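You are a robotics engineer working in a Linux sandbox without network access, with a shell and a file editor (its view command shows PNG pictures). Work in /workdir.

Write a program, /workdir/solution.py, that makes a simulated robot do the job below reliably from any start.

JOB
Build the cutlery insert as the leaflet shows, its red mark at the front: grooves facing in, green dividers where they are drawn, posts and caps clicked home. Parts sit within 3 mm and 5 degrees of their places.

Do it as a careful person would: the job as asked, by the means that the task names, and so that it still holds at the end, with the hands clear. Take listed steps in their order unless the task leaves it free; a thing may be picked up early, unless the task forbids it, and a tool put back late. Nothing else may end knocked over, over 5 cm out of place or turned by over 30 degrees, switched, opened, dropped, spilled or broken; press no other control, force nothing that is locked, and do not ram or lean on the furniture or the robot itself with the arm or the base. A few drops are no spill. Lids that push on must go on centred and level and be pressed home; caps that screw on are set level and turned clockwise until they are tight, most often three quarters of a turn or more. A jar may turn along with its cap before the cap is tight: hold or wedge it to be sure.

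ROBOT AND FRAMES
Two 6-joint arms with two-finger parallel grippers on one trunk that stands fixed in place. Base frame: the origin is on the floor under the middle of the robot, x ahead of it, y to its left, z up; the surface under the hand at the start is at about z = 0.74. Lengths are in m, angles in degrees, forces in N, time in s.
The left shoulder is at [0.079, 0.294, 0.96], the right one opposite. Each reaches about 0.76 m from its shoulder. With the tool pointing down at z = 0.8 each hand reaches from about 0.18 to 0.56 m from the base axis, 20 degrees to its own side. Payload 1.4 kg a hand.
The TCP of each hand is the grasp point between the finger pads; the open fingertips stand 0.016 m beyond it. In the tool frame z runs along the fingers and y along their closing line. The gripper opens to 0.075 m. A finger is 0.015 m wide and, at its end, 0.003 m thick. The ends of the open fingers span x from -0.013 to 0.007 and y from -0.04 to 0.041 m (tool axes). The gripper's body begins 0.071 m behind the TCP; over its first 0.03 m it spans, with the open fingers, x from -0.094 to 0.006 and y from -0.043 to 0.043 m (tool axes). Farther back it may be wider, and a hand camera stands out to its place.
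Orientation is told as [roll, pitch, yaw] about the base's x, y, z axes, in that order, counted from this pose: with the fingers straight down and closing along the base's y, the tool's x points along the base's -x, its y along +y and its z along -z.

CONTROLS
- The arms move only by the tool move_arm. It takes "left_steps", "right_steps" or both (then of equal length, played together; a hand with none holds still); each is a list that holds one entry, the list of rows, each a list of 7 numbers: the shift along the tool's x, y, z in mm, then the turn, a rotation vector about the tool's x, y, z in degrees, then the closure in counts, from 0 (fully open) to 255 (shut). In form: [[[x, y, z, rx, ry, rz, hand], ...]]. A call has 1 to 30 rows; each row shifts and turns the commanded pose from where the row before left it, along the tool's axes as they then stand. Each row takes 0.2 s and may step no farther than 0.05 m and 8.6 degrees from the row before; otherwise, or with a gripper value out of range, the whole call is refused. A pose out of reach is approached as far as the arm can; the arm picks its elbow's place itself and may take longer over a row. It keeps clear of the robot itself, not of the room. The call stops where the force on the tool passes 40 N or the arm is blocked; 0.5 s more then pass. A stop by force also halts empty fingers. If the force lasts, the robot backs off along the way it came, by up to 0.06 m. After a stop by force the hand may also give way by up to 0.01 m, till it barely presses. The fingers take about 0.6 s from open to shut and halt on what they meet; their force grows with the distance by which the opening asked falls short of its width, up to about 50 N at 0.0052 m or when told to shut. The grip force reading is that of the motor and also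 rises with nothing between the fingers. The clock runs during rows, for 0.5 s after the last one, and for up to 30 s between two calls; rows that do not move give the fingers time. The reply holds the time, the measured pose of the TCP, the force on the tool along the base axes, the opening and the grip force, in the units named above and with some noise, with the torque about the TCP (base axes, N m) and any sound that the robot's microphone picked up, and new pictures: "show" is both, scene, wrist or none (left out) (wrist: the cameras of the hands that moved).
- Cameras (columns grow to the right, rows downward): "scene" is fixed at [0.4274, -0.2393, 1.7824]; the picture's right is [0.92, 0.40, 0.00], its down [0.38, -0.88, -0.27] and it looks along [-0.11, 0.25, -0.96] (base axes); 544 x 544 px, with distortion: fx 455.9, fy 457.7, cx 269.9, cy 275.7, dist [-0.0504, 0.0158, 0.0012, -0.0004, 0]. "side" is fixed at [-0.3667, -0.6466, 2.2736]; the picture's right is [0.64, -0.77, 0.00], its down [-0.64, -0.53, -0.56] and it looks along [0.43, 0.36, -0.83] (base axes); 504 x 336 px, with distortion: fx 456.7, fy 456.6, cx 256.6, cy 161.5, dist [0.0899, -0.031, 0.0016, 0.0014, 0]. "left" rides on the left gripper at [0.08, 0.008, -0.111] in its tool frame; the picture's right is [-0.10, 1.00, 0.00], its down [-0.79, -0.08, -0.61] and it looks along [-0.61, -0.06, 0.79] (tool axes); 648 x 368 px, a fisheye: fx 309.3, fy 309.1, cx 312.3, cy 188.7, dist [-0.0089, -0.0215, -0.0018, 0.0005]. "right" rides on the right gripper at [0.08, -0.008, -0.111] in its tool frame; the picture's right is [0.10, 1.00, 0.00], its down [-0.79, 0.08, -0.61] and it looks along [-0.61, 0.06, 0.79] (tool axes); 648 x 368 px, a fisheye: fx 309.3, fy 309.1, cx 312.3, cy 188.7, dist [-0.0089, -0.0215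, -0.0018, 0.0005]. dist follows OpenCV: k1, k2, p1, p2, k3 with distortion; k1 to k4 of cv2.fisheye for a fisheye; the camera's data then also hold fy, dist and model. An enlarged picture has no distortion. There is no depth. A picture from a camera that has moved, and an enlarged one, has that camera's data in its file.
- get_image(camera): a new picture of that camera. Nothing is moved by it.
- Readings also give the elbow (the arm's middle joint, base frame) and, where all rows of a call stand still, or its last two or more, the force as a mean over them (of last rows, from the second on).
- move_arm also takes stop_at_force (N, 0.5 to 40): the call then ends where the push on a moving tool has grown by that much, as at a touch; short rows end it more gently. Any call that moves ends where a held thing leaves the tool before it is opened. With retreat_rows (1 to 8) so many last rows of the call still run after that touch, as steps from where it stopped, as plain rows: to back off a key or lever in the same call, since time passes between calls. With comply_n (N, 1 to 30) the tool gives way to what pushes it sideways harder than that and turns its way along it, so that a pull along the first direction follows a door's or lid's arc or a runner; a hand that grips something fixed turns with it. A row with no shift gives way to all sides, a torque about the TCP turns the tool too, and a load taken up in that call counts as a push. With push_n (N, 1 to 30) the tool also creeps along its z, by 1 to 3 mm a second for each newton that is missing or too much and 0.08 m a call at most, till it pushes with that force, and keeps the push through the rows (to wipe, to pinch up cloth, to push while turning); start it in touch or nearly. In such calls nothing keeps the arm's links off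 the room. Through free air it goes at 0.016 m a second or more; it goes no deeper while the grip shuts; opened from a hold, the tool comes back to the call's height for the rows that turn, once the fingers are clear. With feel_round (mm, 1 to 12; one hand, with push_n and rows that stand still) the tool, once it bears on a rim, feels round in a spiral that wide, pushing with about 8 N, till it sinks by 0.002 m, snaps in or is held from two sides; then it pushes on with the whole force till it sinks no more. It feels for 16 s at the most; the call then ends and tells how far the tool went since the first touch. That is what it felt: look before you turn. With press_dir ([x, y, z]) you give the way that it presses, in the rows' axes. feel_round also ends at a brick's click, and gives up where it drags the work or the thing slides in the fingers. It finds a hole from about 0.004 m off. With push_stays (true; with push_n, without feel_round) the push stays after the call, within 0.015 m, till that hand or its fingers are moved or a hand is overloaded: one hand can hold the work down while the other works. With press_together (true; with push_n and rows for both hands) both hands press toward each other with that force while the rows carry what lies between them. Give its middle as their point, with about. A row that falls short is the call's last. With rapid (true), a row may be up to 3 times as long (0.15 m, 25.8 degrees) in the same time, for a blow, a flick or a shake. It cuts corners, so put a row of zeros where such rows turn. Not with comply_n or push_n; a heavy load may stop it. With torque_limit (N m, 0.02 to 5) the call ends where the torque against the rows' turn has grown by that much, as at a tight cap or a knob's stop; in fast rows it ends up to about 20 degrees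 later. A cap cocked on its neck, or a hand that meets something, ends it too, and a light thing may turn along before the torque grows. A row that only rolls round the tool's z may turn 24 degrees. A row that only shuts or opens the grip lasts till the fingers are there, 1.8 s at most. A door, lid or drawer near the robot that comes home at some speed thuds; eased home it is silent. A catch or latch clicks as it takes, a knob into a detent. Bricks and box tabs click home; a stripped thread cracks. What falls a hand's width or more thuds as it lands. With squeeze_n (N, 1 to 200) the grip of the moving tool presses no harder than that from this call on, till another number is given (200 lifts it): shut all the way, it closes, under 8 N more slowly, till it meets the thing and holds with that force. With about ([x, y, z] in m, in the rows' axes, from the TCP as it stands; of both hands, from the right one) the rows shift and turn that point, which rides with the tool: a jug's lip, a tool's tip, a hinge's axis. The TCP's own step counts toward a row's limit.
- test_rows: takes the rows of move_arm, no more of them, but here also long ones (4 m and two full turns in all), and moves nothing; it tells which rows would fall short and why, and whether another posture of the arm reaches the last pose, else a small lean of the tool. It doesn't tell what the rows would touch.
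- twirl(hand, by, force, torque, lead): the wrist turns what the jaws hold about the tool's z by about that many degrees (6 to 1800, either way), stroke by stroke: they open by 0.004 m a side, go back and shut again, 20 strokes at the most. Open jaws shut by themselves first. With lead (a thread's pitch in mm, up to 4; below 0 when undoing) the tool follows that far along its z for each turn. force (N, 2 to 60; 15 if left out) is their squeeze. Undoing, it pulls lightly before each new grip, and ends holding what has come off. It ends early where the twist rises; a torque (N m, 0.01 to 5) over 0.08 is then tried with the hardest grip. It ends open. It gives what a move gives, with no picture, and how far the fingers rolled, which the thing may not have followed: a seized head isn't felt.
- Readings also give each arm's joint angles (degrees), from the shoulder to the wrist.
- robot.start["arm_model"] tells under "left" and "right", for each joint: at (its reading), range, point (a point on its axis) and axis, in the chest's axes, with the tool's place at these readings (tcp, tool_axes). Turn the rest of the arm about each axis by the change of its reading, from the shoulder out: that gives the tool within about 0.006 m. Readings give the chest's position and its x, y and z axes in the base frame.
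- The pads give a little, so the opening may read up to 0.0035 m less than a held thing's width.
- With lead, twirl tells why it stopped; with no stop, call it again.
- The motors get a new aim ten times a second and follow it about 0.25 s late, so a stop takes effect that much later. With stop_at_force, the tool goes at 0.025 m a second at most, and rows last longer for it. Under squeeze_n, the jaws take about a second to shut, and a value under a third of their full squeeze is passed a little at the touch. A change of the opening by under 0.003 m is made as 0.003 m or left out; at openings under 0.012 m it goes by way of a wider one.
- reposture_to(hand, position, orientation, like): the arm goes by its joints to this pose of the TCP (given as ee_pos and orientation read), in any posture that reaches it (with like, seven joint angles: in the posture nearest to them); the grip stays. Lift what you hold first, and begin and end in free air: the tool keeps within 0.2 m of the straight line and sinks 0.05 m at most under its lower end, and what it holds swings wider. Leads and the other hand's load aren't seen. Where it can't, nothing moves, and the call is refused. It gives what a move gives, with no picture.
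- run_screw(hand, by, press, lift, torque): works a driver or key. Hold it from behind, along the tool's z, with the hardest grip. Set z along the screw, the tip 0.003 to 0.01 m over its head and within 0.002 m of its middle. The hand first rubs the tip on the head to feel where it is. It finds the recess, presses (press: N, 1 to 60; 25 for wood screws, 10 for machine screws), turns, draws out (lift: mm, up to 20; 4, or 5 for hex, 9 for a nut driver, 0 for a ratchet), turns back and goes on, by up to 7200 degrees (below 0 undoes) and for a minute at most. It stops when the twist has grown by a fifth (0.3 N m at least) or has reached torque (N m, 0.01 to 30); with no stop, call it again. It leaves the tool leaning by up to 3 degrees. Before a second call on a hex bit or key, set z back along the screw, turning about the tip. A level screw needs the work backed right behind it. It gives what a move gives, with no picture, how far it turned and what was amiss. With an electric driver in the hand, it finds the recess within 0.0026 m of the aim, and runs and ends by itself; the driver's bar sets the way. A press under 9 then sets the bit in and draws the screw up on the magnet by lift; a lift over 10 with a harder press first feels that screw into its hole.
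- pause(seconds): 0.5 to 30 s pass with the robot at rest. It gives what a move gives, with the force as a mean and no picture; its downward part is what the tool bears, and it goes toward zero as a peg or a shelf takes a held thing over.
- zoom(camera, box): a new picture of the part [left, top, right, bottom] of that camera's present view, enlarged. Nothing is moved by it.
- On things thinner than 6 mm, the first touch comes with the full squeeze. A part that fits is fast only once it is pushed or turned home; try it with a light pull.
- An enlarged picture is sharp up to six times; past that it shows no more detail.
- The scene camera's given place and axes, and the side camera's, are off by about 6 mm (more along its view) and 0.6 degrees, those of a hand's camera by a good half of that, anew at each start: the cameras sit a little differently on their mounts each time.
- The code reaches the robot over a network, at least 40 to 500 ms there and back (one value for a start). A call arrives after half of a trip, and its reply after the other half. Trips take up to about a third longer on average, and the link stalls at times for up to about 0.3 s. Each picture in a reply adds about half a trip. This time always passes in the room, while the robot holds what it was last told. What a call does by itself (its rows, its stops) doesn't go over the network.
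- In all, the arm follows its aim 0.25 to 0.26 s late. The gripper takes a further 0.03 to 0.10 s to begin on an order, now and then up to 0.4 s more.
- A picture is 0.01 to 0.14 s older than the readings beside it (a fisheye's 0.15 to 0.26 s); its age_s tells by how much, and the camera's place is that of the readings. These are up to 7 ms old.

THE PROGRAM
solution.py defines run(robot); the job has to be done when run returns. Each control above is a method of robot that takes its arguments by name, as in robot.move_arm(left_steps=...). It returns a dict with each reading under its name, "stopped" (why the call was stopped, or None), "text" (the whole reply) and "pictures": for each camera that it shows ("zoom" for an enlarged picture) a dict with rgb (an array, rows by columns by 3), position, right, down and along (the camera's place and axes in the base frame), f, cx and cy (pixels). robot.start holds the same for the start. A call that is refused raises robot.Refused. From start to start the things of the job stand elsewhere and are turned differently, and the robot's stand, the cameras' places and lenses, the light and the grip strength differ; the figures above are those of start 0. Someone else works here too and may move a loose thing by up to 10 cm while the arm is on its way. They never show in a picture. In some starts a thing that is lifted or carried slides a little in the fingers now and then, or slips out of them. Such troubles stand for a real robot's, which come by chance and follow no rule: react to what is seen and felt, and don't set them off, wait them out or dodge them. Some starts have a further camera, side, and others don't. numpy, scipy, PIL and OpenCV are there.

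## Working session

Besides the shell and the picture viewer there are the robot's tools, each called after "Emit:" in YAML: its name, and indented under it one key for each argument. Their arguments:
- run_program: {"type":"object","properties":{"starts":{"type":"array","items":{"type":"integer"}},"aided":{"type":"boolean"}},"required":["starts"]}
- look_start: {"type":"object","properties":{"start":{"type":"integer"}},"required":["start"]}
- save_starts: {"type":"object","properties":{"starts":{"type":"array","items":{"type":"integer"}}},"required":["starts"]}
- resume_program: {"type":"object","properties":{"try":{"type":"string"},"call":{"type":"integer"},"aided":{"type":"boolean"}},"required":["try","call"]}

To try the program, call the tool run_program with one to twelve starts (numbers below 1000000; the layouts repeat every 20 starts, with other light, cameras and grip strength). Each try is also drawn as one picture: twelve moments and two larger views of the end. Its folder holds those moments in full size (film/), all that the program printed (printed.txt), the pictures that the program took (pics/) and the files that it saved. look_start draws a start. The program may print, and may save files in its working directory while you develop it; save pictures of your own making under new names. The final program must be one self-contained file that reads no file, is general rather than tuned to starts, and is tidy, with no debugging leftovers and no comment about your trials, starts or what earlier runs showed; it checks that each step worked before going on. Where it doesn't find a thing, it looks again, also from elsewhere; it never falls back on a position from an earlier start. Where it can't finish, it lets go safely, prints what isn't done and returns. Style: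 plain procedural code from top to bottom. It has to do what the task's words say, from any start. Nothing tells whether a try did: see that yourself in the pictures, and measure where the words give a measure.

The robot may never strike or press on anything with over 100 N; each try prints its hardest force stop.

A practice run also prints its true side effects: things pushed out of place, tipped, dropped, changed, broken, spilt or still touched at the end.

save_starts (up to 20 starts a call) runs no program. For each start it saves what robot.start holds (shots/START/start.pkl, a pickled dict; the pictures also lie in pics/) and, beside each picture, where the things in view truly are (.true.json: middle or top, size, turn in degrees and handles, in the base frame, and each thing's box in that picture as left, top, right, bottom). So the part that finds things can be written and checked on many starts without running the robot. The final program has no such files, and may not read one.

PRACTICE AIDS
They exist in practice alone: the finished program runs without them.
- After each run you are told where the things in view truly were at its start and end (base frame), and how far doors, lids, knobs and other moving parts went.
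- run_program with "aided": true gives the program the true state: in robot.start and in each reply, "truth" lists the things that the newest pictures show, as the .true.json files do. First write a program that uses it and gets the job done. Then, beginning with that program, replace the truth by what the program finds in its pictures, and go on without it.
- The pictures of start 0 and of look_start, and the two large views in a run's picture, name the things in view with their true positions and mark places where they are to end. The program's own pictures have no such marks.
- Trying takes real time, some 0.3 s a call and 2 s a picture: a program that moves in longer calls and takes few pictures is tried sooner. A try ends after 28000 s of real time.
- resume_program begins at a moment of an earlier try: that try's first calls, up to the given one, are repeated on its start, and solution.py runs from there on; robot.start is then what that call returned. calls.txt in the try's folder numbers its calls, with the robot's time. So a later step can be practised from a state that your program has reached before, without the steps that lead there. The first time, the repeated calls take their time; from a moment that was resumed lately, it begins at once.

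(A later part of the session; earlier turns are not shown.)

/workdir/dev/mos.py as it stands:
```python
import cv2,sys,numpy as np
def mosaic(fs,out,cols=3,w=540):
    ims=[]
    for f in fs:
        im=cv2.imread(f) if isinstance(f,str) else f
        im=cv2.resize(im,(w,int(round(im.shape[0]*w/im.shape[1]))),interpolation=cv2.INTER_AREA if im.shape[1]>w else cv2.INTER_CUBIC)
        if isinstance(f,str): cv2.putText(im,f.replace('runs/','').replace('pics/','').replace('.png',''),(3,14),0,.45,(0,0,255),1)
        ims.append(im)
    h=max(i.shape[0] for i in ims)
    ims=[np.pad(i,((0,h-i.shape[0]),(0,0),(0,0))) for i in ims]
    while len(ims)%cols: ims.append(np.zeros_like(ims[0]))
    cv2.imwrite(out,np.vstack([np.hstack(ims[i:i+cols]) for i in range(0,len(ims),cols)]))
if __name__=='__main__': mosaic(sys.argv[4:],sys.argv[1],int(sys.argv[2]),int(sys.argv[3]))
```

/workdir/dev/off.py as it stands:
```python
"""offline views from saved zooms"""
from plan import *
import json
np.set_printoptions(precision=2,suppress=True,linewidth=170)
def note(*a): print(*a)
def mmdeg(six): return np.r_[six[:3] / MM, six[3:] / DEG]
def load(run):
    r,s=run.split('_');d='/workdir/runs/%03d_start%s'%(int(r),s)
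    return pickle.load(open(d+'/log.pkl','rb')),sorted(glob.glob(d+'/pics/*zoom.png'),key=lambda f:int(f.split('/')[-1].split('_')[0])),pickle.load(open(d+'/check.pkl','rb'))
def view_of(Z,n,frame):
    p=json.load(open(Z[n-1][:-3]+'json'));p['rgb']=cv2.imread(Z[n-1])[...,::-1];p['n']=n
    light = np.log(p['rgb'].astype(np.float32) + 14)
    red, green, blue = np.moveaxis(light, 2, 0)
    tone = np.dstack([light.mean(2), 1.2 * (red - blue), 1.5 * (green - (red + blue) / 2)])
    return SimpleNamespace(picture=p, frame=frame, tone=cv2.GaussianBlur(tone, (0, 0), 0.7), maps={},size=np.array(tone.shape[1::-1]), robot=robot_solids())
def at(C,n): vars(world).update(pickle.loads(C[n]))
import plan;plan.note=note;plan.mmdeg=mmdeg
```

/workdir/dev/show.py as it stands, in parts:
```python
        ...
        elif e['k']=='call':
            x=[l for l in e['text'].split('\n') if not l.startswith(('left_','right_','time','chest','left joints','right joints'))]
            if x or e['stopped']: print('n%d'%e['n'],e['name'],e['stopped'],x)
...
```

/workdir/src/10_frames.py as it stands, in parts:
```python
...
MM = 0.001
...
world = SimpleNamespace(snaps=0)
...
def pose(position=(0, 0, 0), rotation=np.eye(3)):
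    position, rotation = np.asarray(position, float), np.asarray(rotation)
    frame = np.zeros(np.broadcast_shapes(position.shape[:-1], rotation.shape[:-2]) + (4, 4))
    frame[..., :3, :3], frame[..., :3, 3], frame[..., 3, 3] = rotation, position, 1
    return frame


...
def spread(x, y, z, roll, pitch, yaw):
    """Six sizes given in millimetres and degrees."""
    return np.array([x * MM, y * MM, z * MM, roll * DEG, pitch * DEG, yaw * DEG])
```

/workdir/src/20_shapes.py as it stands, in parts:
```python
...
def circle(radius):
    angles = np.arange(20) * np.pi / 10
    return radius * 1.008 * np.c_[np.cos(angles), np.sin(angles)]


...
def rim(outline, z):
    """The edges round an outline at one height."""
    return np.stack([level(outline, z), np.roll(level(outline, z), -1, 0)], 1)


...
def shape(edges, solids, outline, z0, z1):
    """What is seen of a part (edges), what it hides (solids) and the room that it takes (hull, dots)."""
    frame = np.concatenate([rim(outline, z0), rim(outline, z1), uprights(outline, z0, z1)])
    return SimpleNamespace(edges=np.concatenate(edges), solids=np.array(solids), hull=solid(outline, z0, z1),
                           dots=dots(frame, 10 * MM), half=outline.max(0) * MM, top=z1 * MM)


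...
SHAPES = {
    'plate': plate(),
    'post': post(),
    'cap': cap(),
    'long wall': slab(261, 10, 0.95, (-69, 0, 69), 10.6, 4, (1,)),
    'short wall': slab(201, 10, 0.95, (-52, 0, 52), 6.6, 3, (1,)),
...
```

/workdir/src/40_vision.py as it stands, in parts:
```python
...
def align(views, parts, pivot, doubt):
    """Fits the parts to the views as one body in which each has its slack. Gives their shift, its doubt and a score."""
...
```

```bash
cd /workdir
python3 dev/show.py 17_8 -k note,call | grep -v checkpoint | cut -c1-200; ls -la --time-style=full-iso runs/017_start8 runs/017_start1 | head -30
```

```text
n4 discs [[20.0, -192.0, 0.48], [66.0, -230.0, 0.26], [66.0, -194.0, 0.44], [156.0, 50.0, 0.5], [168.0, -36.0, 0.46], [168.0, 104.0, 0.46], [172.0, -136.0, 0.46]]
n4 caps [(np.float64(0.79), array([157.,  50.])), (np.float64(0.81), array([169., -36.])), (np.float64(0.76), array([169., 104.])), (np.float64(0.79), array([ 173., -134.]))]
n5 leaflet 1.0 [0. 0. 0. 0. 0. 0. 0. 0. 0. 0. 0. 0.]
n9 tips left [-0.37 -1.73  7.43] 5
n15 tips right [ 4.65 -0.67 -3.86] 8
n18 leaflet 1.0 [0. 0. 0. 0. 0. 0. 0. 0. 0. 0. 0. 0.]
n19 leaflet 1.0 [0. 0. 0. 0. 0. 0. 0. 0. 0. 0. 0. 0.]
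n19 [None, None, None]
n19 carry cap left 7.0 lean 0 w 28.0 grip [-9.04  2.42 18.76] [-15. -45.   0.] to [-190.  110.]
n27 gripped 26.7 [ 1.72  0.65  0.22 -0.44  0.4  -0.39]
n37 seated [-0.23  0.43 -0.39  0.37  0.6   0.09] [-2.0, -0.2, 1.2]
n41 put cap [-0.87 -0.39 -0.44  0.52 -2.5   0.01]
n41 carry cap left 6.5 lean 0 w 28.0 grip [-9.04  2.42 18.76] [-15. -45.   0.] to [-190.   40.]
n51 gripped 27.0 [ 1.61  0.35 -0.87  0.04  0.36  0.32]
n54 travel left lacking 1
n61 seated [-1.79  1.09 -0.46  0.3   0.43 -0.24] [-0.9, 2.7, 3.3]
n65 put cap [ 1.49 -0.48 -0.93  0.71 -2.17 -0.03]
n65 touch cap right 4.0 [ 22.  72.  56.   2.  92. -85.]
n77 close-up 35
n79 dragged [-27.24  -5.01   0.08] [-31.39  -9.89  -9.27] [3.2, 0.1, 0.9]
n80 close-up 36
n82 cap at [ 164.95 -135.7    -0.71]
n82 touch cap right 3.7 [ 23.  72.  54.   8.  92. -84.]
n91 close-up 41
n93 dragged [-17.39  -3.08   0.89] [-15.59  -6.36  -0.7 ] [5.0, 0.9, 1.4]
n94 close-up 42
n96 cap at [ 162.1  -137.04   -0.97]
n96 touch cap right 3.5 [ 23.  71.  56.   7.  92. -84.]
n104 close-up 47
n106 dragged [-15.8   -2.69   1.09] [-14.98  -3.7   -0.45] [4.9, 1.4, 1.5]
n107 close-up 48
n109 cap at [ 163.26 -137.73   -0.98]
n109 touch cap right 3.5 [ 23.  71.  56.   7.  92. -84.]
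n117 close-up 53
n119 dragged [-16.78  -2.16   1.08] [-13.41  -6.02  -0.  ] [5.2, 1.3, 0.7]
n120 close-up 54
n122 cap at [ 163.06 -138.37   -0.84]
n122 touch cap right 3.5 [ 23.  71.  56.   7.  92. -85.]
n133 close-up 59
n135 dragged [-16.1   -1.46   1.  ] [-15.57  -0.17  -0.69] [4.4, 1.1, 2.2]
n136 close-up 60
n138 cap at [ 162.32 -138.36   -1.02]
n138 touch cap right 3.4 [ 23.  71.  57.   7.  92. -85.]
n147 close-up 65
n149 dragged [-15.66  -1.58   1.14] [-14.4   -4.54  -0.49] [5.7, 1.7, 0.8]
n150 close-up 66
n152 cap at [ 161.63 -138.17   -1.22]
n152 touch cap right 3.4 [ 23.  70.  58.   6.  92. -85.]
n164 close-up 71
n166 dragged [-15.37  -1.64   1.32] [-13.89  -0.76  -0.26] [3.9, 0.5, 0.6]
n167 close-up 72
n169 cap at [ 161.79 -137.95   -1.45]
n169 touch cap right 3.4 [ 23.  70.  58.   6.  92. -85.]
n179 close-up 77
n181 dragged [-15.42  -1.89   1.51] [-14.21  -2.08   0.13] [5.8, 2.1, 0.8]
n182 close-up 78
n184 cap at [ 162.36 -137.3    -1.68]
n184 touch cap right 3.4 [ 23.  71.  57.   6.  92. -85.]
n192 close-up 83
n194 dragged [-15.72  -2.57   1.76] [-14.49  -5.24  -0.46] [5.0, 2.0, 1.6]
n195 close-up 84
n197 cap at [ 161.97 -137.52   -1.66]
n197 touch cap right 3.4 [ 23.  70.  58.   6.  92. -85.]
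n206 close-up 89
n208 dragged [-15.52  -2.29   1.78] [-12.34  -6.69  -1.63] [4.5, 1.3, 1.0]
n209 close-up 90
n211 cap at [ 162.59 -137.65   -1.67]
n211 touch cap right 3.4 [ 23.  71.  57.   6.  92. -85.]
n221 close-up 95
n223 dragged [-16.23  -2.36   1.76] [-12.94  -3.55   0.21] [6.7, 3.1, 1.1]
n224 close-up 96
n226 cap at [ 162.47 -137.12   -1.89]
n226 touch cap right 3.4 [ 23.  71.  57.   6.  92. -85.]
n235 close-up 101
n237 dragged [-15.85  -2.5    2.04] [-13.17  -4.38  -1.27] [4.4, 2.2, -0.6]
n238 close-up 102
n240 cap at [ 162.13 -137.18   -2.06]
n240 touch cap right 3.4 [ 23.  70.  58.   6.  92. -85.]
n249 close-up 107
n251 dragged [-16.06  -2.37   2.12] [-11.99  -6.27  -0.3 ] [6.9, 2.8, 1.2]
n252 close-up 108
n254 cap at [ 162.54 -137.02   -2.16]
n254 touch cap right 3.4 [ 23.  71.  58.   6.  92. -85.]
n265 close-up 113
n267 dragged [-16.02  -2.82   2.25] [-14.62  -6.02  -1.05] [1.0, -0.7, 2.9]
n268 close-up 114
n270 cap at [ 162.22 -137.29   -2.17]
n270 carry post right 5.4 lean 0 w 26.0 grip [-0.   -6.06 31.8 ] [ 90. -55.   0.] to [ 108. -138.]
n282 gripped 25.3 [-0.13 -0.07  0.44  0.24  0.1  -0.33]
n302 hover [ 0.25  0.09 -2.43 -0.3   0.7   0.45] [ 24.  56.  77.  -6. 108.  17.]
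n303 landed 1.1 [ 0.34 -0.42  1.33  0.93  0.02  0.27] [-2.0, -0.5, 1.2]
n304 landed 7.2 [ 1.12  0.51  7.45  1.16 -0.52  0.31] [-3.4, -0.9, 0.0]
n306 seen in 5.7 [ 0.51  0.37  5.91  0.97 -0.36  0.75]
n307 pressed 20 4 False [3.0, 1.8, 0.0] [-0.2  0.1  0.1 -0.4 -0.7  0. ]
n308 pressed 26 5 False [-5.2, -2.2, 2.1] [-0.1  0.2  0.1 -0.6 -0.3  0.1]
n309 move_arm stopped in row 8 (right hand): the arm was blocked; the commanded pose is now the measured one ['heard: snap', 'stops so far: 1', 'stopped in row 8 (right hand): the arm was blocked; the
n310 reposture_to None ['stops so far: 1']
n310 pressed 32 6 True [1.9, 1.4, -0.9] [-0.1 -0.1  1.7 -2.7 -0.4  0.3]
n310 seated [-0.98  2.48 -0.87  0.06  0.58  0.9 ] [1.9, 1.4, -0.9]
n311 move_arm None ['stops so far: 1']
n312 move_arm None ['stops so far: 1']
n314 put post [-0.45 -0.29  0.35 -0.19  0.07 -0.31]
n314 carry post left 1.4 lean 0 w 26.0 grip [-5.39  0.   33.31] [  0. -40.   0.] to [108. 138.]
n315 move_arm None ['stops so far: 1']
n317 move_arm None ['stops so far: 1']
n318 move_arm None ['stops so far: 1']
n320 move_arm None ['stops so far: 1']
n322 move_arm None ['stops so far: 1']
n323 move_arm None ['stops so far: 1']
n324 move_arm None ['stops so far: 1']
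n324 gripped 25.3 [-0.24  0.69  1.46  0.89  0.1  -0.05]
n325 move_arm None ['stops so far: 1']
n328 move_arm None ['stops so far: 1']
n331 move_arm None ['stops so far: 1']
n334 move_arm None ['stops so far: 1']
n335 move_arm None ['stops so far: 1']
n336 move_arm None ['stops so far: 1']
n338 move_arm None ['stops so far: 1']
n339 move_arm None ['stops so far: 1']
n340 move_arm None ['stops so far: 1']
n341 move_arm None ['stops so far: 1']
n342 move_arm None ['stops so far: 1']
n343 move_arm None ['stops so far: 1']
n344 move_arm None ['stops so far: 1']
n345 hover [-0.54 -0.44 -4.1   0.14 -0.21 -0.3 ] [ 13.  58.  63.  20. 100.   9.]
n346 move_arm None ['stops so far: 1']
n346 landed 5.7 [ 0.98 -1.2   5.91 -0.06 -1.09 -0.34] [-4.2, 2.0, 0.1]
n348 seen in 5.2 [ 0.61 -0.66  5.47 -0.07 -1.14 -0.56]
n349 move_arm None ['stops so far: 1']
n349 pressed 20 4 False [-3.3, 0.3, 2.5] [-0.1  0.5 -0.6  0.4 -0.2 -0. ]
n350 move_arm None ['heard: snap', 'stops so far: 1']
n350 pressed 26 4 True [-2.3, -0.2, -0.1] [-0.   0.5 -0.3 -0.3 -0.2 -0.3]
n350 seated [-0.62 -1.51 -0.72 -0.12 -1.11 -0.32] [-2.3, -0.2, -0.1]
n351 move_arm None ['stops so far: 1']
n352 move_arm None ['stops so far: 1']
n354 put post [0.32 0.02 0.09 0.09 0.06 0.01]
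n354 carry post left 0.7 lean 0 w 26.0 grip [ 0.    4.73 34.2 ] [-90. -30.   0.] to [-108. -138.]
n356 move_arm None ['stops so far: 1']
n357 move_arm None ['stops so far: 1']
n359 move_arm None ['stops so far: 1']
n361 move_arm None ['stops so far: 1']
n362 move_arm None ['stops so far: 1']
n362 gripped 25.3 [ 0.6  -0.58  0.58  0.01 -0.46 -0.25]
n363 move_arm None ['stops so far: 1']
n366 move_arm None ['stops so far: 1']
n369 move_arm None ['stops so far: 1']
n372 move_arm None ['stops so far: 1']
n373 move_arm None ['stops so far: 1']
n374 move_arm None ['stops so far: 1']
n375 hover [-0.23 -0.1  -2.26  0.37  0.06  0.66] [ 43.  56.  63.  40.  68. -45.]
n376 move_arm None ['stops so far: 1']
n376 landed 4.4 [ 0.72 -1.29  4.53 -0.17 -0.46  0.62] [-3.8, 2.6, 1.0]
n378 seen in 4.9 [ 0.3  -1.65  5.02  0.21 -0.6   0.64]
n379 move_arm None ['stops so far: 1']
n379 pressed 20 3 False [-1.3, 0.9, 0.5] [-0.1  0.6 -0.5  0.  -0.3 -0.1]
n380 move_arm None ['stops so far: 1']
n380 pressed 26 3 False [-1.4, -0.1, 3.0] [-0.2  0.6 -0.5 -0.1 -0.6 -0. ]
n381 move_arm None ['heard: snap', 'stops so far: 1']
n381 pressed 32 4 True [4.4, -4.0, 0.9] [ 0.   0.8 -0.6  0.1 -0.4 -0.4]
n381 seated [-0.51 -1.78  0.11  0.27 -0.86  0.96] [4.4, -4.0, 0.9]
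n382 move_arm None ['stops so far: 1']
n383 move_arm None ['stops so far: 1']
n385 put post [-0.06  0.34  0.24 -0.01 -0.02 -0.66]
n385 carry post left 0.1 lean 0 w 26.0 grip [-3.48  0.   35.28] [  0. -15.   0.] to [-108.  138.]
n387 move_arm None ['stops so far: 1']
n388 move_arm None ['stops so far: 1']
n390 move_arm None ['stops so far: 1']
n392 move_arm None ['stops so far: 1']
n393 move_arm None ['stops so far: 1']
n394 move_arm None ['stops so far: 1']
n395 move_arm None ['stops so far: 1']
n395 gripped 25.3 [ 0.31  0.14 -0.06  0.21  0.3   0.36]
n396 move_arm None ['stops so far: 1']
n399 move_arm None ['stops so far: 1']
n402 move_arm None ['stops so far: 1']
n405 move_arm None ['stops so far: 1']
n406 move_arm None ['stops so far: 1']
n407 move_arm None ['stops so far: 1']
n408 move_arm None ['stops so far: 1']
n409 hover [-0.31  0.25 -4.05  0.16 -0.09 -0.6 ] [ 18.  32. 103.  31.  96.  15.]
n410 move_arm None ['stops so far: 1']
n410 landed 4.7 [ 0.61 -0.36  4.96 -0.21 -1.29 -0.56] [-2.3, 0.2, -0.1]
n412 seen in 4.1 [ 0.06 -0.05  4.39 -0.08 -1.24 -0.49]
n413 move_arm None ['heard: snap', 'stops so far: 1']
n413 pressed 20 2 True [-4.4, 1.8, -0.4] [-0.2  0.7  0.  -0.5 -0.  -0. ]
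n413 seated [ 0.35 -0.05 -0.03 -0.16 -1.49 -0.44] [-4.4, 1.8, -0.4]
n414 move_arm None ['stops so far: 1']
n415 move_arm None ['stops so far: 1']
n417 put post [ 0.39  0.09  0.16 -0.02  0.    0.49]
n417 carry long wall left 0.1 lean 0 w 10.0 grip [-16.     0.    45.21] [  0. -15.   0.] to [-65.  35.]
n419 move_arm None ['stops so far: 1']
n420 move_arm None ['stops so far: 1']
n422 move_arm None ['stops so far: 1']
n424 move_arm None ['stops so far: 1']
n425 move_arm None ['stops so far: 1']
n426 move_arm None ['stops so far: 1']
n426 gripped 9.3 [-0.92  0.07 -0.34  0.02 -0.24  0.12]
n427 move_arm None ['stops so far: 1']
n430 move_arm None ['stops so far: 1']
n431 move_arm None ['stops so far: 1']
n434 move_arm None ['stops so far: 1']
n436 move_arm None ['stops so far: 1']
n437 move_arm None ['stops so far: 1']
n438 move_arm None ['stops so far: 1']
n438 seated [-1.06 -0.16 -0.56  0.17  0.35 -0.08] [-0.6, -0.3, 1.1]
n439 move_arm None ['stops so far: 1']
n440 move_arm None ['stops so far: 1']
n442 put long wall [1.2  0.29 0.16 0.14 0.17 0.23]
n442 carry long wall left 13.4 lean 24 w 10.0 grip [40.23 -0.   43.41] [180. -35.   0.] to [108.   0.]
n444 move_arm None ['stops so far: 1']
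n445 move_arm None ['stops so far: 1']
n446 move_arm None ['stops so far: 1']
n448 move_arm None ['stops so far: 1']
n450 move_arm None ['stops so far: 1']
n450 gripped 9.3 [ 0.52  0.44 -0.11  0.13 -0.06 -0.14]
n451 move_arm None ['stops so far: 1']
n454 move_arm None ['stops so far: 1']
n455 move_arm None ['stops so far: 1']
n458 move_arm None ['stops so far: 1']
n461 move_arm None ['stops so far: 1']
n462 move_arm None ['stops so far: 1']
n463 move_arm None ['stops so far: 1']
n464 move_arm None ['stops so far: 1']
n465 move_arm None ['stops so far: 1']
n466 move_arm None ['stops so far: 1']
n467 move_arm None ['stops so far: 1']
n468 move_arm None ['stops so far: 1']
n469 move_arm None ['stops so far: 1']
n470 move_arm None ['stops so far: 1']
n471 move_arm None ['stops so far: 1']
n472 move_arm None ['stops so far: 1']
n474 move_arm None ['stops so far: 1']
n475 hover [ 0.13 -0.45 -3.38  0.31  0.33 -0.03] [ 18.  57.  56.  35.  65. -74.]
n476 move_arm None ['stops so far: 1']
n476 landed -0.2 [ 1.02  0.14  0.75 -0.43 -0.25 -0.08] [-2.9, 0.6, -0.6]
n477 move_arm None ['stops so far: 1']
n477 landed 0.9 [ 0.17  0.46  1.92 -0.46 -0.19 -0.03] [-3.8, 0.9, 0.3]
n478 move_arm None ['stops so far: 1']
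n478 landed 3.1 [-0.89  0.88  4.03 -0.42 -0.11 -0.01] [-4.6, 2.0, 0.8]
n480 seen in 2.9 [-0.71  0.92  3.94 -0.48 -0.25 -0.02]
n481 close-up 197
n482 move_arm None ['stops so far: 1']
n483 move_arm None ['stops so far: 1']
n483 right_up 2 12 [-3.45  1.79 -7.76  0.26  0.6  -0.01] [ 17.  59.  52.  36.  65. -74.]
n484 close-up 198
n485 move_arm None ['stops so far: 1']
n486 move_arm None ['stops so far: 1']
n486 right_up 2 12 [-1.34  1.87 -6.7   0.27  0.72  0.11] [ 17.  59.  52.  35.  65. -75.]
n487 close-up 199
n488 move_arm None ['stops so far: 1']
n489 move_arm None ['stops so far: 1']
n489 right_up 2 12 [-2.36  1.76 -8.43  0.26  0.68  0.17] [ 17.  61.  49.  36.  65. -75.]
n490 close-up 200
n491 move_arm None ['stops so far: 1']
n492 move_arm None ['stops so far: 1']
n492 right_up 2 12 [ -4.89   2.34 -10.13   0.31   1.39   0.19] [ 17.  62.  47.  36.  65. -75.]
n493 close-up 201
n494 move_arm None ['stops so far: 1']
n495 move_arm None ['stops so far: 1']
n496 move_arm None ['stops so far: 1']
n497 move_arm None ['stops so far: 1']
n497 seated [ -0.71   0.92 -46.06  -0.48  23.75   0.08] [-5.8, 1.7, 0.4]
n498 move_arm None ['stops so far: 1']
n499 move_arm None ['stops so far: 1']
n501 put long wall [ 0.1  -0.51  0.03  0.04 -0.06 -0.05]
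n501 carry long wall left 0.2 lean 0 w 10.0 grip [-4.62  0.   44.83] [  0. -20.   0.] to [-108.    0.]
n503 move_arm None ['stops so far: 1']
n504 move_arm None ['stops so far: 1']
n506 move_arm None ['stops so far: 1']
n508 move_arm None ['stops so far: 1']
n509 move_arm None ['stops so far: 1']
n510 move_arm None ['stops so far: 1']
n511 move_arm None ['stops so far: 1']
n511 gripped 9.4 [-0.48 -0.07 -0.2  -0.06 -0.13  0.12]
n512 move_arm None ['stops so far: 1']
n515 move_arm None ['stops so far: 1']
n518 move_arm None ['stops so far: 1']
n521 move_arm None ['stops so far: 1']
n522 move_arm None ['stops so far: 1']
n523 move_arm None ['stops so far: 1']
n524 move_arm None ['stops so far: 1']
n525 hover [-0.15 -0.39 -5.36 -0.04 -0.13 -0.16] [ 33.  39.  78.  52.  74. -58.]
n526 move_arm None ['stops so far: 1']
n526 landed 3.2 [ 0.57 -0.19  4.79 -0.71 -1.02 -0.07] [-0.2, 0.4, 0.3]
n527 move_arm None ['stops so far: 1']
n527 landed 7.4 [ 0.76  0.13  9.22 -0.8  -1.3   0.22] [-0.9, 1.3, 0.0]
n529 seen in 7.1 [ 0.56 -0.19  9.03 -0.84 -1.29  0.07]
n530 move_arm None ['stops so far: 1']
n530 seated [-0.23  0.04  0.53 -0.02 -0.05  0.04] [0.6, 0.1, 4.8]
n531 move_arm None ['stops so far: 1']
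n532 move_arm None ['stops so far: 1']
n534 put long wall [ 0.35 -0.02  0.25  0.06  0.02 -0.04]
n534 carry short wall left 3.5 lean 0 w 10.0 grip [-74.67   0.    42.84] [  0. -40.   0.] to [   0. -138.]
n536 move_arm None ['stops so far: 1']
n537 move_arm None ['stops so far: 1']
n539 move_arm None ['stops so far: 1']
n541 move_arm None ['stops so far: 1']
n542 move_arm None ['stops so far: 1']
n542 gripped 9.1 [-0.66  0.   -0.    0.02 -0.29  0.28]
n543 move_arm None ['stops so far: 1']
n546 move_arm None ['stops so far: 1']
n549 move_arm None ['stops so far: 1']
n552 move_arm None ['stops so far: 1']
n553 move_arm None ['stops so far: 1']
n554 move_arm None ['stops so far: 1']
n555 move_arm None ['stops so far: 1']
n556 move_arm None ['stops so far: 1']
n557 move_arm None ['stops so far: 1']
n558 move_arm None ['stops so far: 1']
n559 move_arm None ['stops so far: 1']
n560 move_arm None ['stops so far: 1']
n561 move_arm None ['stops so far: 1']
n563 move_arm None ['stops so far: 1']
n564 move_arm None ['stops so far: 1']
n565 move_arm None ['stops so far: 1']
n566 move_arm None ['stops so far: 1']
n567 move_arm None ['stops so far: 1']
n568 move_arm None ['stops so far: 1']
n570 move_arm None ['stops so far: 1']
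n571 move_arm None ['stops so far: 1']
n572 move_arm None ['stops so far: 1']
n573 move_arm None ['stops so far: 1']
n574 move_arm None ['stops so far: 1']
n575 move_arm None ['stops so far: 1']
n576 hover [ 0.11  0.45 -3.66  0.39 -0.06  0.03] [ 50.  52.  61.  38. 120.  40.]
n577 move_arm None ['stops so far: 1']
n577 landed 0.3 [-0.12  0.6   0.91  0.22 -0.34  0.02] [-4.4, 5.3, -0.7]
n578 move_arm None ['stops so far: 1']
n578 landed 3.4 [ 0.15 -0.38  4.32 -0.11 -0.5  -0.01] [-3.3, 3.6, -1.0]
n579 move_arm None ['stops so far: 1']
n579 landed 4.9 [ 0.09 -0.53  5.82 -0.2  -0.5  -0.05] [-0.7, 1.7, -0.7]
n581 seen in 4.5 [ 0.43 -0.44  5.72 -0.05 -0.68 -0.09]
n582 move_arm None ['stops so far: 1']
n582 seated [-0.03 -0.16 -0.53  0.2  -0.1   0.02] [-1.0, 2.6, 0.7]
n583 move_arm None ['stops so far: 1']
n584 move_arm None ['stops so far: 1']
n586 put short wall [ 0.41  0.24 -0.11  0.3   0.05 -0.13]
n586 carry short wall left 1.7 lean 0 w 10.0 grip [ 8.64  0.   45.53] [  0. -10.   0.] to [-65.  35.]
n588 move_arm None ['stops so far: 1']
n589 move_arm None ['stops so far: 1']
n591 move_arm None ['stops so far: 1']
n593 move_arm None ['stops so far: 1']
n594 move_arm None ['stops so far: 1']
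n595 move_arm None ['stops so far: 1']
n595 gripped 9.3 [ 0.12  0.3  -1.01 -0.28 -0.18  0.08]
n596 move_arm None ['stops so far: 1']
n599 move_arm None ['stops so far: 1']
n600 move_arm None ['stops so far: 1']
n603 move_arm None ['stops so far: 1']
n605 move_arm None ['stops so far: 1']
n605 seated [-0.73  0.7  -0.42 -0.01  0.14  0.04] [0.7, 0.7, 1.4]
n606 move_arm None ['stops so far: 1']
n607 move_arm None ['stops so far: 1']
n609 put short wall [ 0.88 -1.06  0.48 -0.12 -0.17  0.07]
n609 carry short wall left 0.1 lean 0 w 10.0 grip [16.   -0.   45.21] [180. -15.   0.] to [  0. 138.]
n611 move_arm None ['stops so far: 1']
n612 move_arm None ['stops so far: 1']
n613 move_arm None ['stops so far: 1']
n615 move_arm None ['stops so far: 1']
n617 move_arm None ['stops so far: 1']
n618 move_arm None ['stops so far: 1']
n618 gripped 9.1 [ 0.32 -0.08  0.69 -0.16 -0.07 -0.15]
n619 move_arm None ['stops so far: 1']
n622 move_arm None ['stops so far: 1']
n625 move_arm None ['stops so far: 1']
n628 move_arm None ['stops so far: 1']
n629 move_arm None ['stops so far: 1']
n630 move_arm None ['stops so far: 1']
n631 move_arm None ['stops so far: 1']
n632 move_arm None ['stops so far: 1']
n633 move_arm None ['stops so far: 1']
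n634 move_arm None ['stops so far: 1']
n635 move_arm None ['stops so far: 1']
n636 move_arm None ['stops so far: 1']
n637 hover [-0.51  0.03 -2.74 -0.05  0.04 -0.11] [14. 47. 65. 54. 95. 12.]
n638 move_arm None ['stops so far: 1']
n638 landed 0.2 [ 0.69 -0.25  1.03 -0.04 -0.47 -0.19] [-3.5, 1.5, 0.4]
n639 move_arm None ['stops so far: 1']
n639 landed 2.6 [ 0.63 -0.02  3.59 -0.07 -0.57 -0.1 ] [0.9, 0.1, 1.1]
n640 move_arm None ['stops so far: 1']
n640 landed 6.2 [ 0.64  0.07  7.68 -0.1  -0.82 -0.1 ] [-1.1, 0.1, 0.3]
n642 seen in 5.6 [ 0.29  0.06  6.8   0.02 -0.71 -0.1 ]
n643 move_arm None ['stops so far: 1']
n643 seated [-1.14 -0.64 -0.48  0.03 -0.04 -0.07] [4.3, -1.5, 4.1]
n644 move_arm None ['stops so far: 1']
n645 move_arm None ['stops so far: 1']
n647 put short wall [ 0.9   0.45 -0.08  0.16 -0.02 -0.06]
n647 carry pale divider right 7.9 lean 0 w 10.0 grip [-74.67   0.    42.84] [  0. -40.   0.] to [ 0. 69.]
n648 move_arm None ['stops so far: 1']
n650 move_arm None ['stops so far: 1']
n651 move_arm None ['stops so far: 1']
n653 move_arm None ['stops so far: 1']
n655 move_arm None ['stops so far: 1']
n656 move_arm None ['stops so far: 1']
n656 gripped 9.1 [-0.4  -0.18 -0.09  0.72 -0.22 -0.13]
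n657 move_arm None ['stops so far: 1']
n660 move_arm None ['stops so far: 1']
n663 move_arm None ['stops so far: 1']
n666 move_arm None ['stops so far: 1']
n667 move_arm None ['stops so far: 1']
n668 move_arm None ['stops so far: 1']
n669 move_arm None ['stops so far: 1']
n670 move_arm None ['stops so far: 1']
n671 move_arm None ['stops so far: 1']
n672 move_arm None ['stops so far: 1']
n673 move_arm None ['stops so far: 1']
n674 move_arm None ['stops so far: 1']
n675 move_arm None ['stops so far: 1']
n676 move_arm None ['stops so far: 1']
n677 move_arm None ['stops so far: 1']
n679 move_arm None ['stops so far: 1']
n680 move_arm None ['stops so far: 1']
n681 hover [ 0.07  0.42 -4.66 -0.1   0.29  0.01] [ 51.  59.  48.  44. 119.  47.]
n682 move_arm None ['stops so far: 1']
n682 landed 1.7 [ 0.68  0.94  1.96  0.39 -0.12  0.03] [0.4, 1.3, 0.3]
n683 move_arm None ['stops so far: 1']
n683 landed 6.3 [-0.22  2.32  6.45  0.49 -0.11  0.23] [-3.7, -6.4, -0.9]
n685 seen in 5.8 [ 0.23  1.48  6.09  0.42 -0.16  0.2 ]
n686 move_arm None ['stops so far: 1']
n686 seated [-0.38  0.81 -1.32  0.14  0.09  0.08] [-0.6, -1.4, 1.4]
n687 move_arm None ['stops so far: 1']
n688 move_arm None ['stops so far: 1']
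n690 put pale divider [ 0.03 -0.77 -0.04 -0.93 -0.09  0.19]
n690 carry pale divider right 1.9 lean 0 w 10.0 grip [-40.67   0.    42.84] [  0. -40.   0.] to [0. 0.]
n692 move_arm None ['stops so far: 1']
n693 move_arm None ['stops so far: 1']
n695 move_arm None ['stops so far: 1']
n697 move_arm None ['stops so far: 1']
n698 move_arm None ['stops so far: 1']
n699 move_arm None ['stops so far: 1']
n699 gripped 9.1 [-0.78  0.57 -0.44 -0.16  0.67  0.02]
n700 move_arm None ['stops so far: 1']
n703 move_arm None ['stops so far: 1']
n706 move_arm None ['stops so far: 1']
n709 move_arm None ['stops so far: 1']
n710 move_arm None ['stops so far: 1']
n711 hover [-0.32  0.39 -3.9   0.22  0.31  0.18] [ 43.  50.  65.  34. 115.  39.]
n712 move_arm None ['stops so far: 1']
n712 landed 4.9 [-0.15  0.11  5.28  0.69 -0.22  0.2 ] [0.9, 0.8, 0.6]
n714 seen in 4.0 [-0.24  0.12  4.31  0.64 -0.14  0.21]
n715 move_arm None ['stops so far: 1']
n715 seated [-0.24  0.19 -0.29  0.04  0.27  0.14] [0.0, 2.1, 2.3]
n716 move_arm None ['stops so far: 1']
n717 move_arm None ['stops so far: 1']
n719 put pale divider [-0.14 -0.3  -0.09 -0.77  0.04  0.1 ]
n719 carry pale divider right 0.7 lean 0 w 10.0 grip [-17.73   0.    43.93] [  0. -30.   0.] to [  0. -69.]
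n721 move_arm None ['stops so far: 1']
n722 move_arm None ['stops so far: 1']
n724 move_arm None ['stops so far: 1']
n726 move_arm None ['stops so far: 1']
n727 move_arm None ['stops so far: 1']
n728 move_arm None ['stops so far: 1']
n728 gripped 9.1 [-1.02 -0.34  0.11  0.24 -0.33 -0.02]
n729 move_arm None ['stops so far: 1']
n732 move_arm None ['stops so far: 1']
n735 move_arm None ['stops so far: 1']
n738 move_arm None ['stops so far: 1']
n739 move_arm None ['stops so far: 1']
n740 move_arm None ['stops so far: 1']
n741 move_arm None ['stops so far: 1']
n743 move_arm None ['stops so far: 1']
n744 move_arm None ['stops so far: 1']
n745 move_arm None ['stops so far: 1']
n746 move_arm None ['stops so far: 1']
n747 move_arm None ['stops so far: 1']
n748 hover [ 0.02  0.07 -2.59 -0.42 -0.36  0.09] [ 33.  50.  62.  41. 105.  33.]
n749 move_arm None ['stops so far: 1']
n749 landed 4.3 [ 0.78  0.58  6.34 -0.01 -1.08  0.1 ] [0.4, 0.9, -0.8]
n751 seen in 4.3 [ 0.5   0.48  6.22 -0.01 -1.01 -0.02]
n752 move_arm None ['stops so far: 1']
n752 seated [-1.07  1.42 -0.86 -0.09 -0.26  0.18] [0.1, 0.3, 0.4]
n753 move_arm None ['stops so far: 1']
n754 move_arm None ['stops so far: 1']
n756 put pale divider [ 0.91 -0.8  -0.07 -0.31  0.01 -0.08]
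n756 carry green divider left 5.1 lean 0 w 64.0 grip [ 0.    8.49 47.66] [-90. -45.   0.] to [ 52.  103.5]
n757 move_arm None ['stops so far: 1']
n759 move_arm None ['stops so far: 1']
n759 travel left lacking 8
n760 move_arm None ['left hand out of reach, approached as far as the arm can: row 28 (row 28: the arm would meet the other arm; short by 0.014 m and 2.0 degrees)', 'stops so far: 1']
n761 reposture_to None ['stops so far: 1']
n761 TROUBLE the left arm was stopped: out of reach
runs/017_start1:
total 6452
drwxr-xr-x  4 agent agent    4096 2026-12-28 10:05:15.428802741 +0000 .
drwxr-xr-x 27 agent agent    4096 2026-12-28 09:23:40.792683481 +0000 ..
-rw-r--r--  1 agent agent   23152 1970-01-01 00:00:00.000000000 +0000 calls.txt
-rw-r--r--  1 agent agent 2065549 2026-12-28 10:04:40.614225032 +0000 check.pkl
drwxr-xr-x  2 agent agent    4096 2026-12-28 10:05:15.316802735 +0000 film
-rw-r--r--  1 agent agent 1346009 1970-01-01 00:00:00.000000000 +0000 film.png
-rw-r--r--  1 agent agent 3042203 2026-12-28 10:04:40.604801076 +0000 log.pkl
drwxr-xr-x  2 agent agent   36864 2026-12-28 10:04:40.231099601 +0000 pics
-rw-r--r--  1 agent agent       0 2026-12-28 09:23:40.170103810 +0000 printed.txt
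-rw-r--r--  1 agent agent   67012 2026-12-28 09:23:39.812683434 +0000 solution.py

runs/017_start8:
total 5668
drwxr-xr-x  4 agent agent    4096 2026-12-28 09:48:03.128753390 +0000 .
drwxr-xr-x 27 agent agent    4096 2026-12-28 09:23:40.792683481 +0000 ..
-rw-r--r--  1 agent agent   14614 1970-01-01 00:00:00.000000000 +0000 calls.txt
-rw-r--r--  1 agent agent 2476314 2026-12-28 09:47:33.530768760 +0000 check.pkl
drwxr-xr-x  2 agent agent    4096 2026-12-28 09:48:03.064753387 +0000 film
-rw-r--r--  1 agent agent 1332549 1970-01-01 00:00:00.000000000 +0000 film.png
-rw-r--r--  1 agent agent 1865900 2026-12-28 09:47:33.524751975 +0000 log.pkl
drwxr-xr-x  2 agent agent   20480 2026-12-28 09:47:27.372092013 +0000 pics
-rw-r--r--  1 agent agent      39 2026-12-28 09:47:33.512751974 +0000 printed.txt
-rw-r--r--  1 agent agent   67012 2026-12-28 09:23:40.802822063 +0000 solution.py
```

```bash
cd /workdir; sed -i "s/if not l.startswith(('left_'/if not l.startswith(('stops so','left_'/" dev/show.py; python3 dev/show.py 17_8 -z 35 36 41 42 47 48 w500
```

```text
(no output)
```

View /workdir/v/a.png

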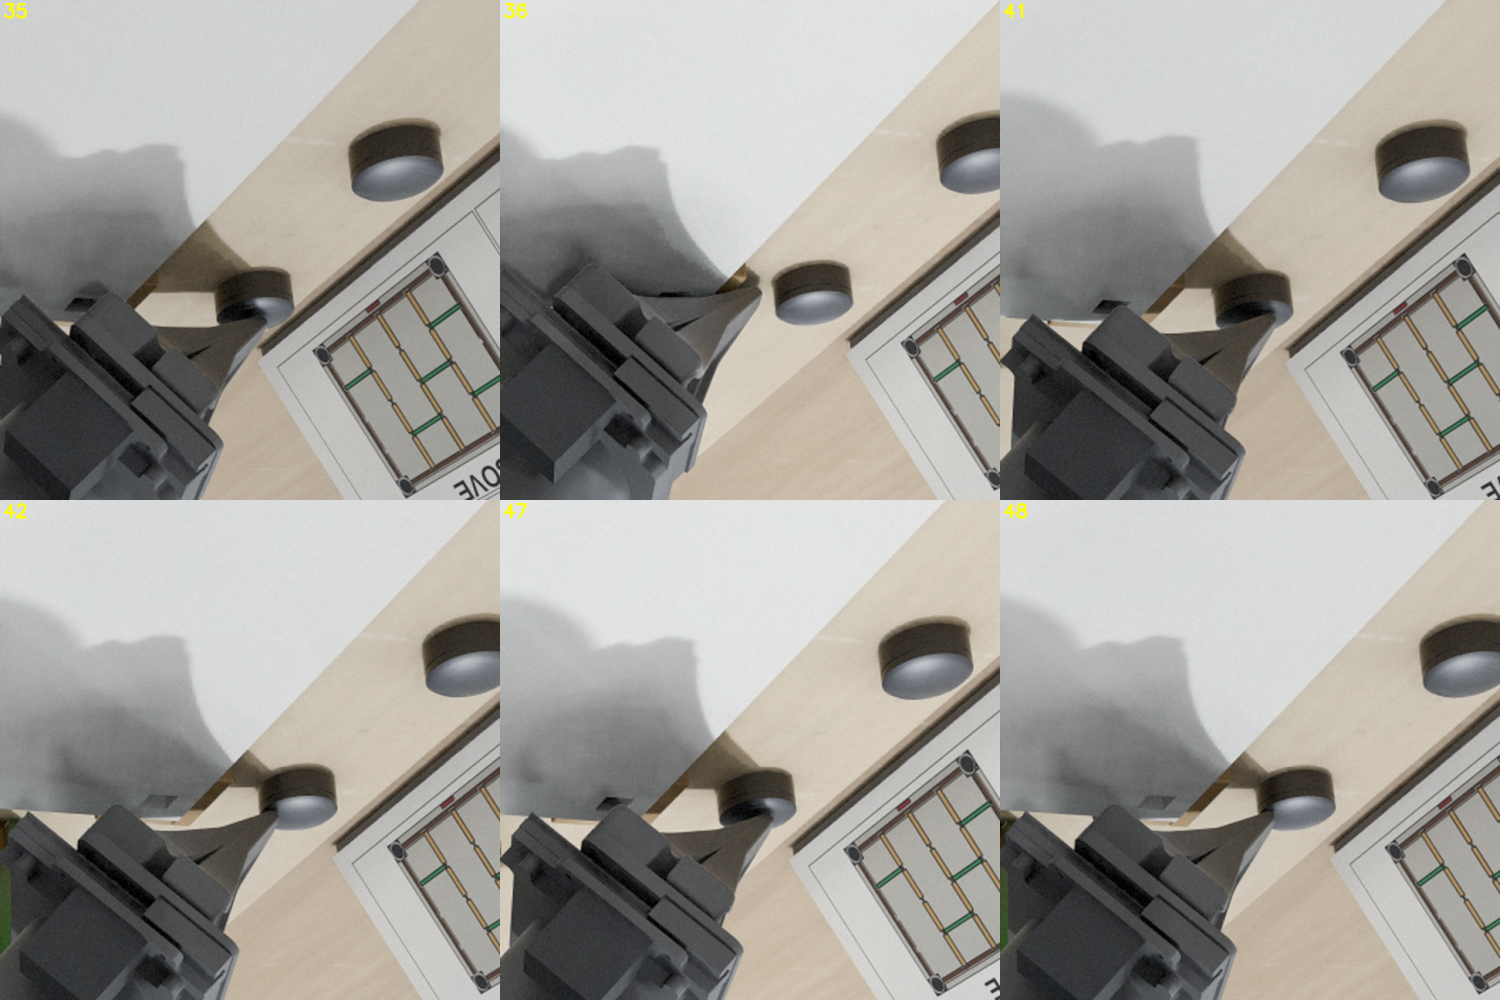

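```bash
cd /workdir
cat > dev/t2.py <<'E'
from off import *
import plan
for run,ns in (('17_1',(40,64,85,109,1059,1095,1122)),('17_8',(41,65))):
    L,Z,C=load(run)
    for n in ns:
        at(C,n);e=[e for e in L if e['k']=='fit' and e['what']=='cap' and e['n']==n][-1]
        cap=min([p for p in world.parts if p.kind=='cap'],key=lambda p:norm(p.pose[:3,3]-e['pose'][:3,3]))
        vs=[view_of(Z,v[0],v[2]) for v in e['views']];out=[]
        p0=cap.pose
        for z in (0,12):
            cap.shape=SimpleNamespace(**vars(SHAPES['cap']));cap.shape.edges=rim(circle(14),z)
            sh,cov,sc=align(vs,[cap],p0,np.diag(spread(.7,.7,1,.3,.3,.3)**2));out.append((round(sc,2),(sh@p0)[:3,3]/MM+(0,0,z)))
        print(n,out)
E
cd dev; python3 t2.py; cd ..; python3 dev/show.py 17_1 1055 1059 -k fit
```

```text
40 [(np.float64(0.76), array([ 140.65, -205.51,    0.28])), (np.float64(0.72), array([ 140.89, -205.01,   10.58]))]
64 [(np.float64(0.79), array([-191.73,  109.75,  -11.71])), (np.float64(0.82), array([-191.82,  109.64,   -1.7 ]))]
85 [(np.float64(0.67), array([-190.16,  -41.1 ,  -11.04])), (np.float64(0.75), array([-190.13,  -40.92,   -0.89]))]
109 [(np.float64(0.86), array([-191.5 ,   38.88,  -12.03])), (np.float64(0.79), array([-191.63,   38.77,   -1.98]))]
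1059 [(0, array([ 107.62, -137.61,   59.48])), (np.float64(0.63), array([ 107.63, -137.68,   71.42]))]
1095 [(0, array([107.59, 137.85,  59.12])), (np.float64(0.73), array([107.48, 137.82,  71.09]))]
1122 [(0, array([-107.86, -137.9 ,   59.37])), (np.float64(0.7), array([-107.88, -137.9 ,   71.35]))]
41 [(np.float64(0.76), array([-190.62,  111.88,  -13.3 ])), (np.float64(0.68), array([-190.32,  108.97,   -0.81]))]
65 [(np.float64(0.8), array([-188.38,   39.63,  -11.53])), (np.float64(0.61), array([-188.17,   39.52,   -1.  ]))]
n1058 [1866] kit 0.67 [-0.05 -0.07  0.2  -0.01 -0.02 -0.02] sd [0.4  0.36 0.3  0.04 0.04 0.04] [(402, 967)]
n1059 [1867] kit 0.61 [-0.38  1.21 -0.09  0.13  0.01  0.03] sd [0.33 0.3  0.29 0.1  0.09 0.08] [(403, 472)]
n1059 [1868] cap 0.56 [ 0.52 -0.14 -0.52  0.09 -0.01  0.  ] sd [0.21 0.13 0.13 0.46 0.41 1.  ] [(402, 26), (403, 26)]
```

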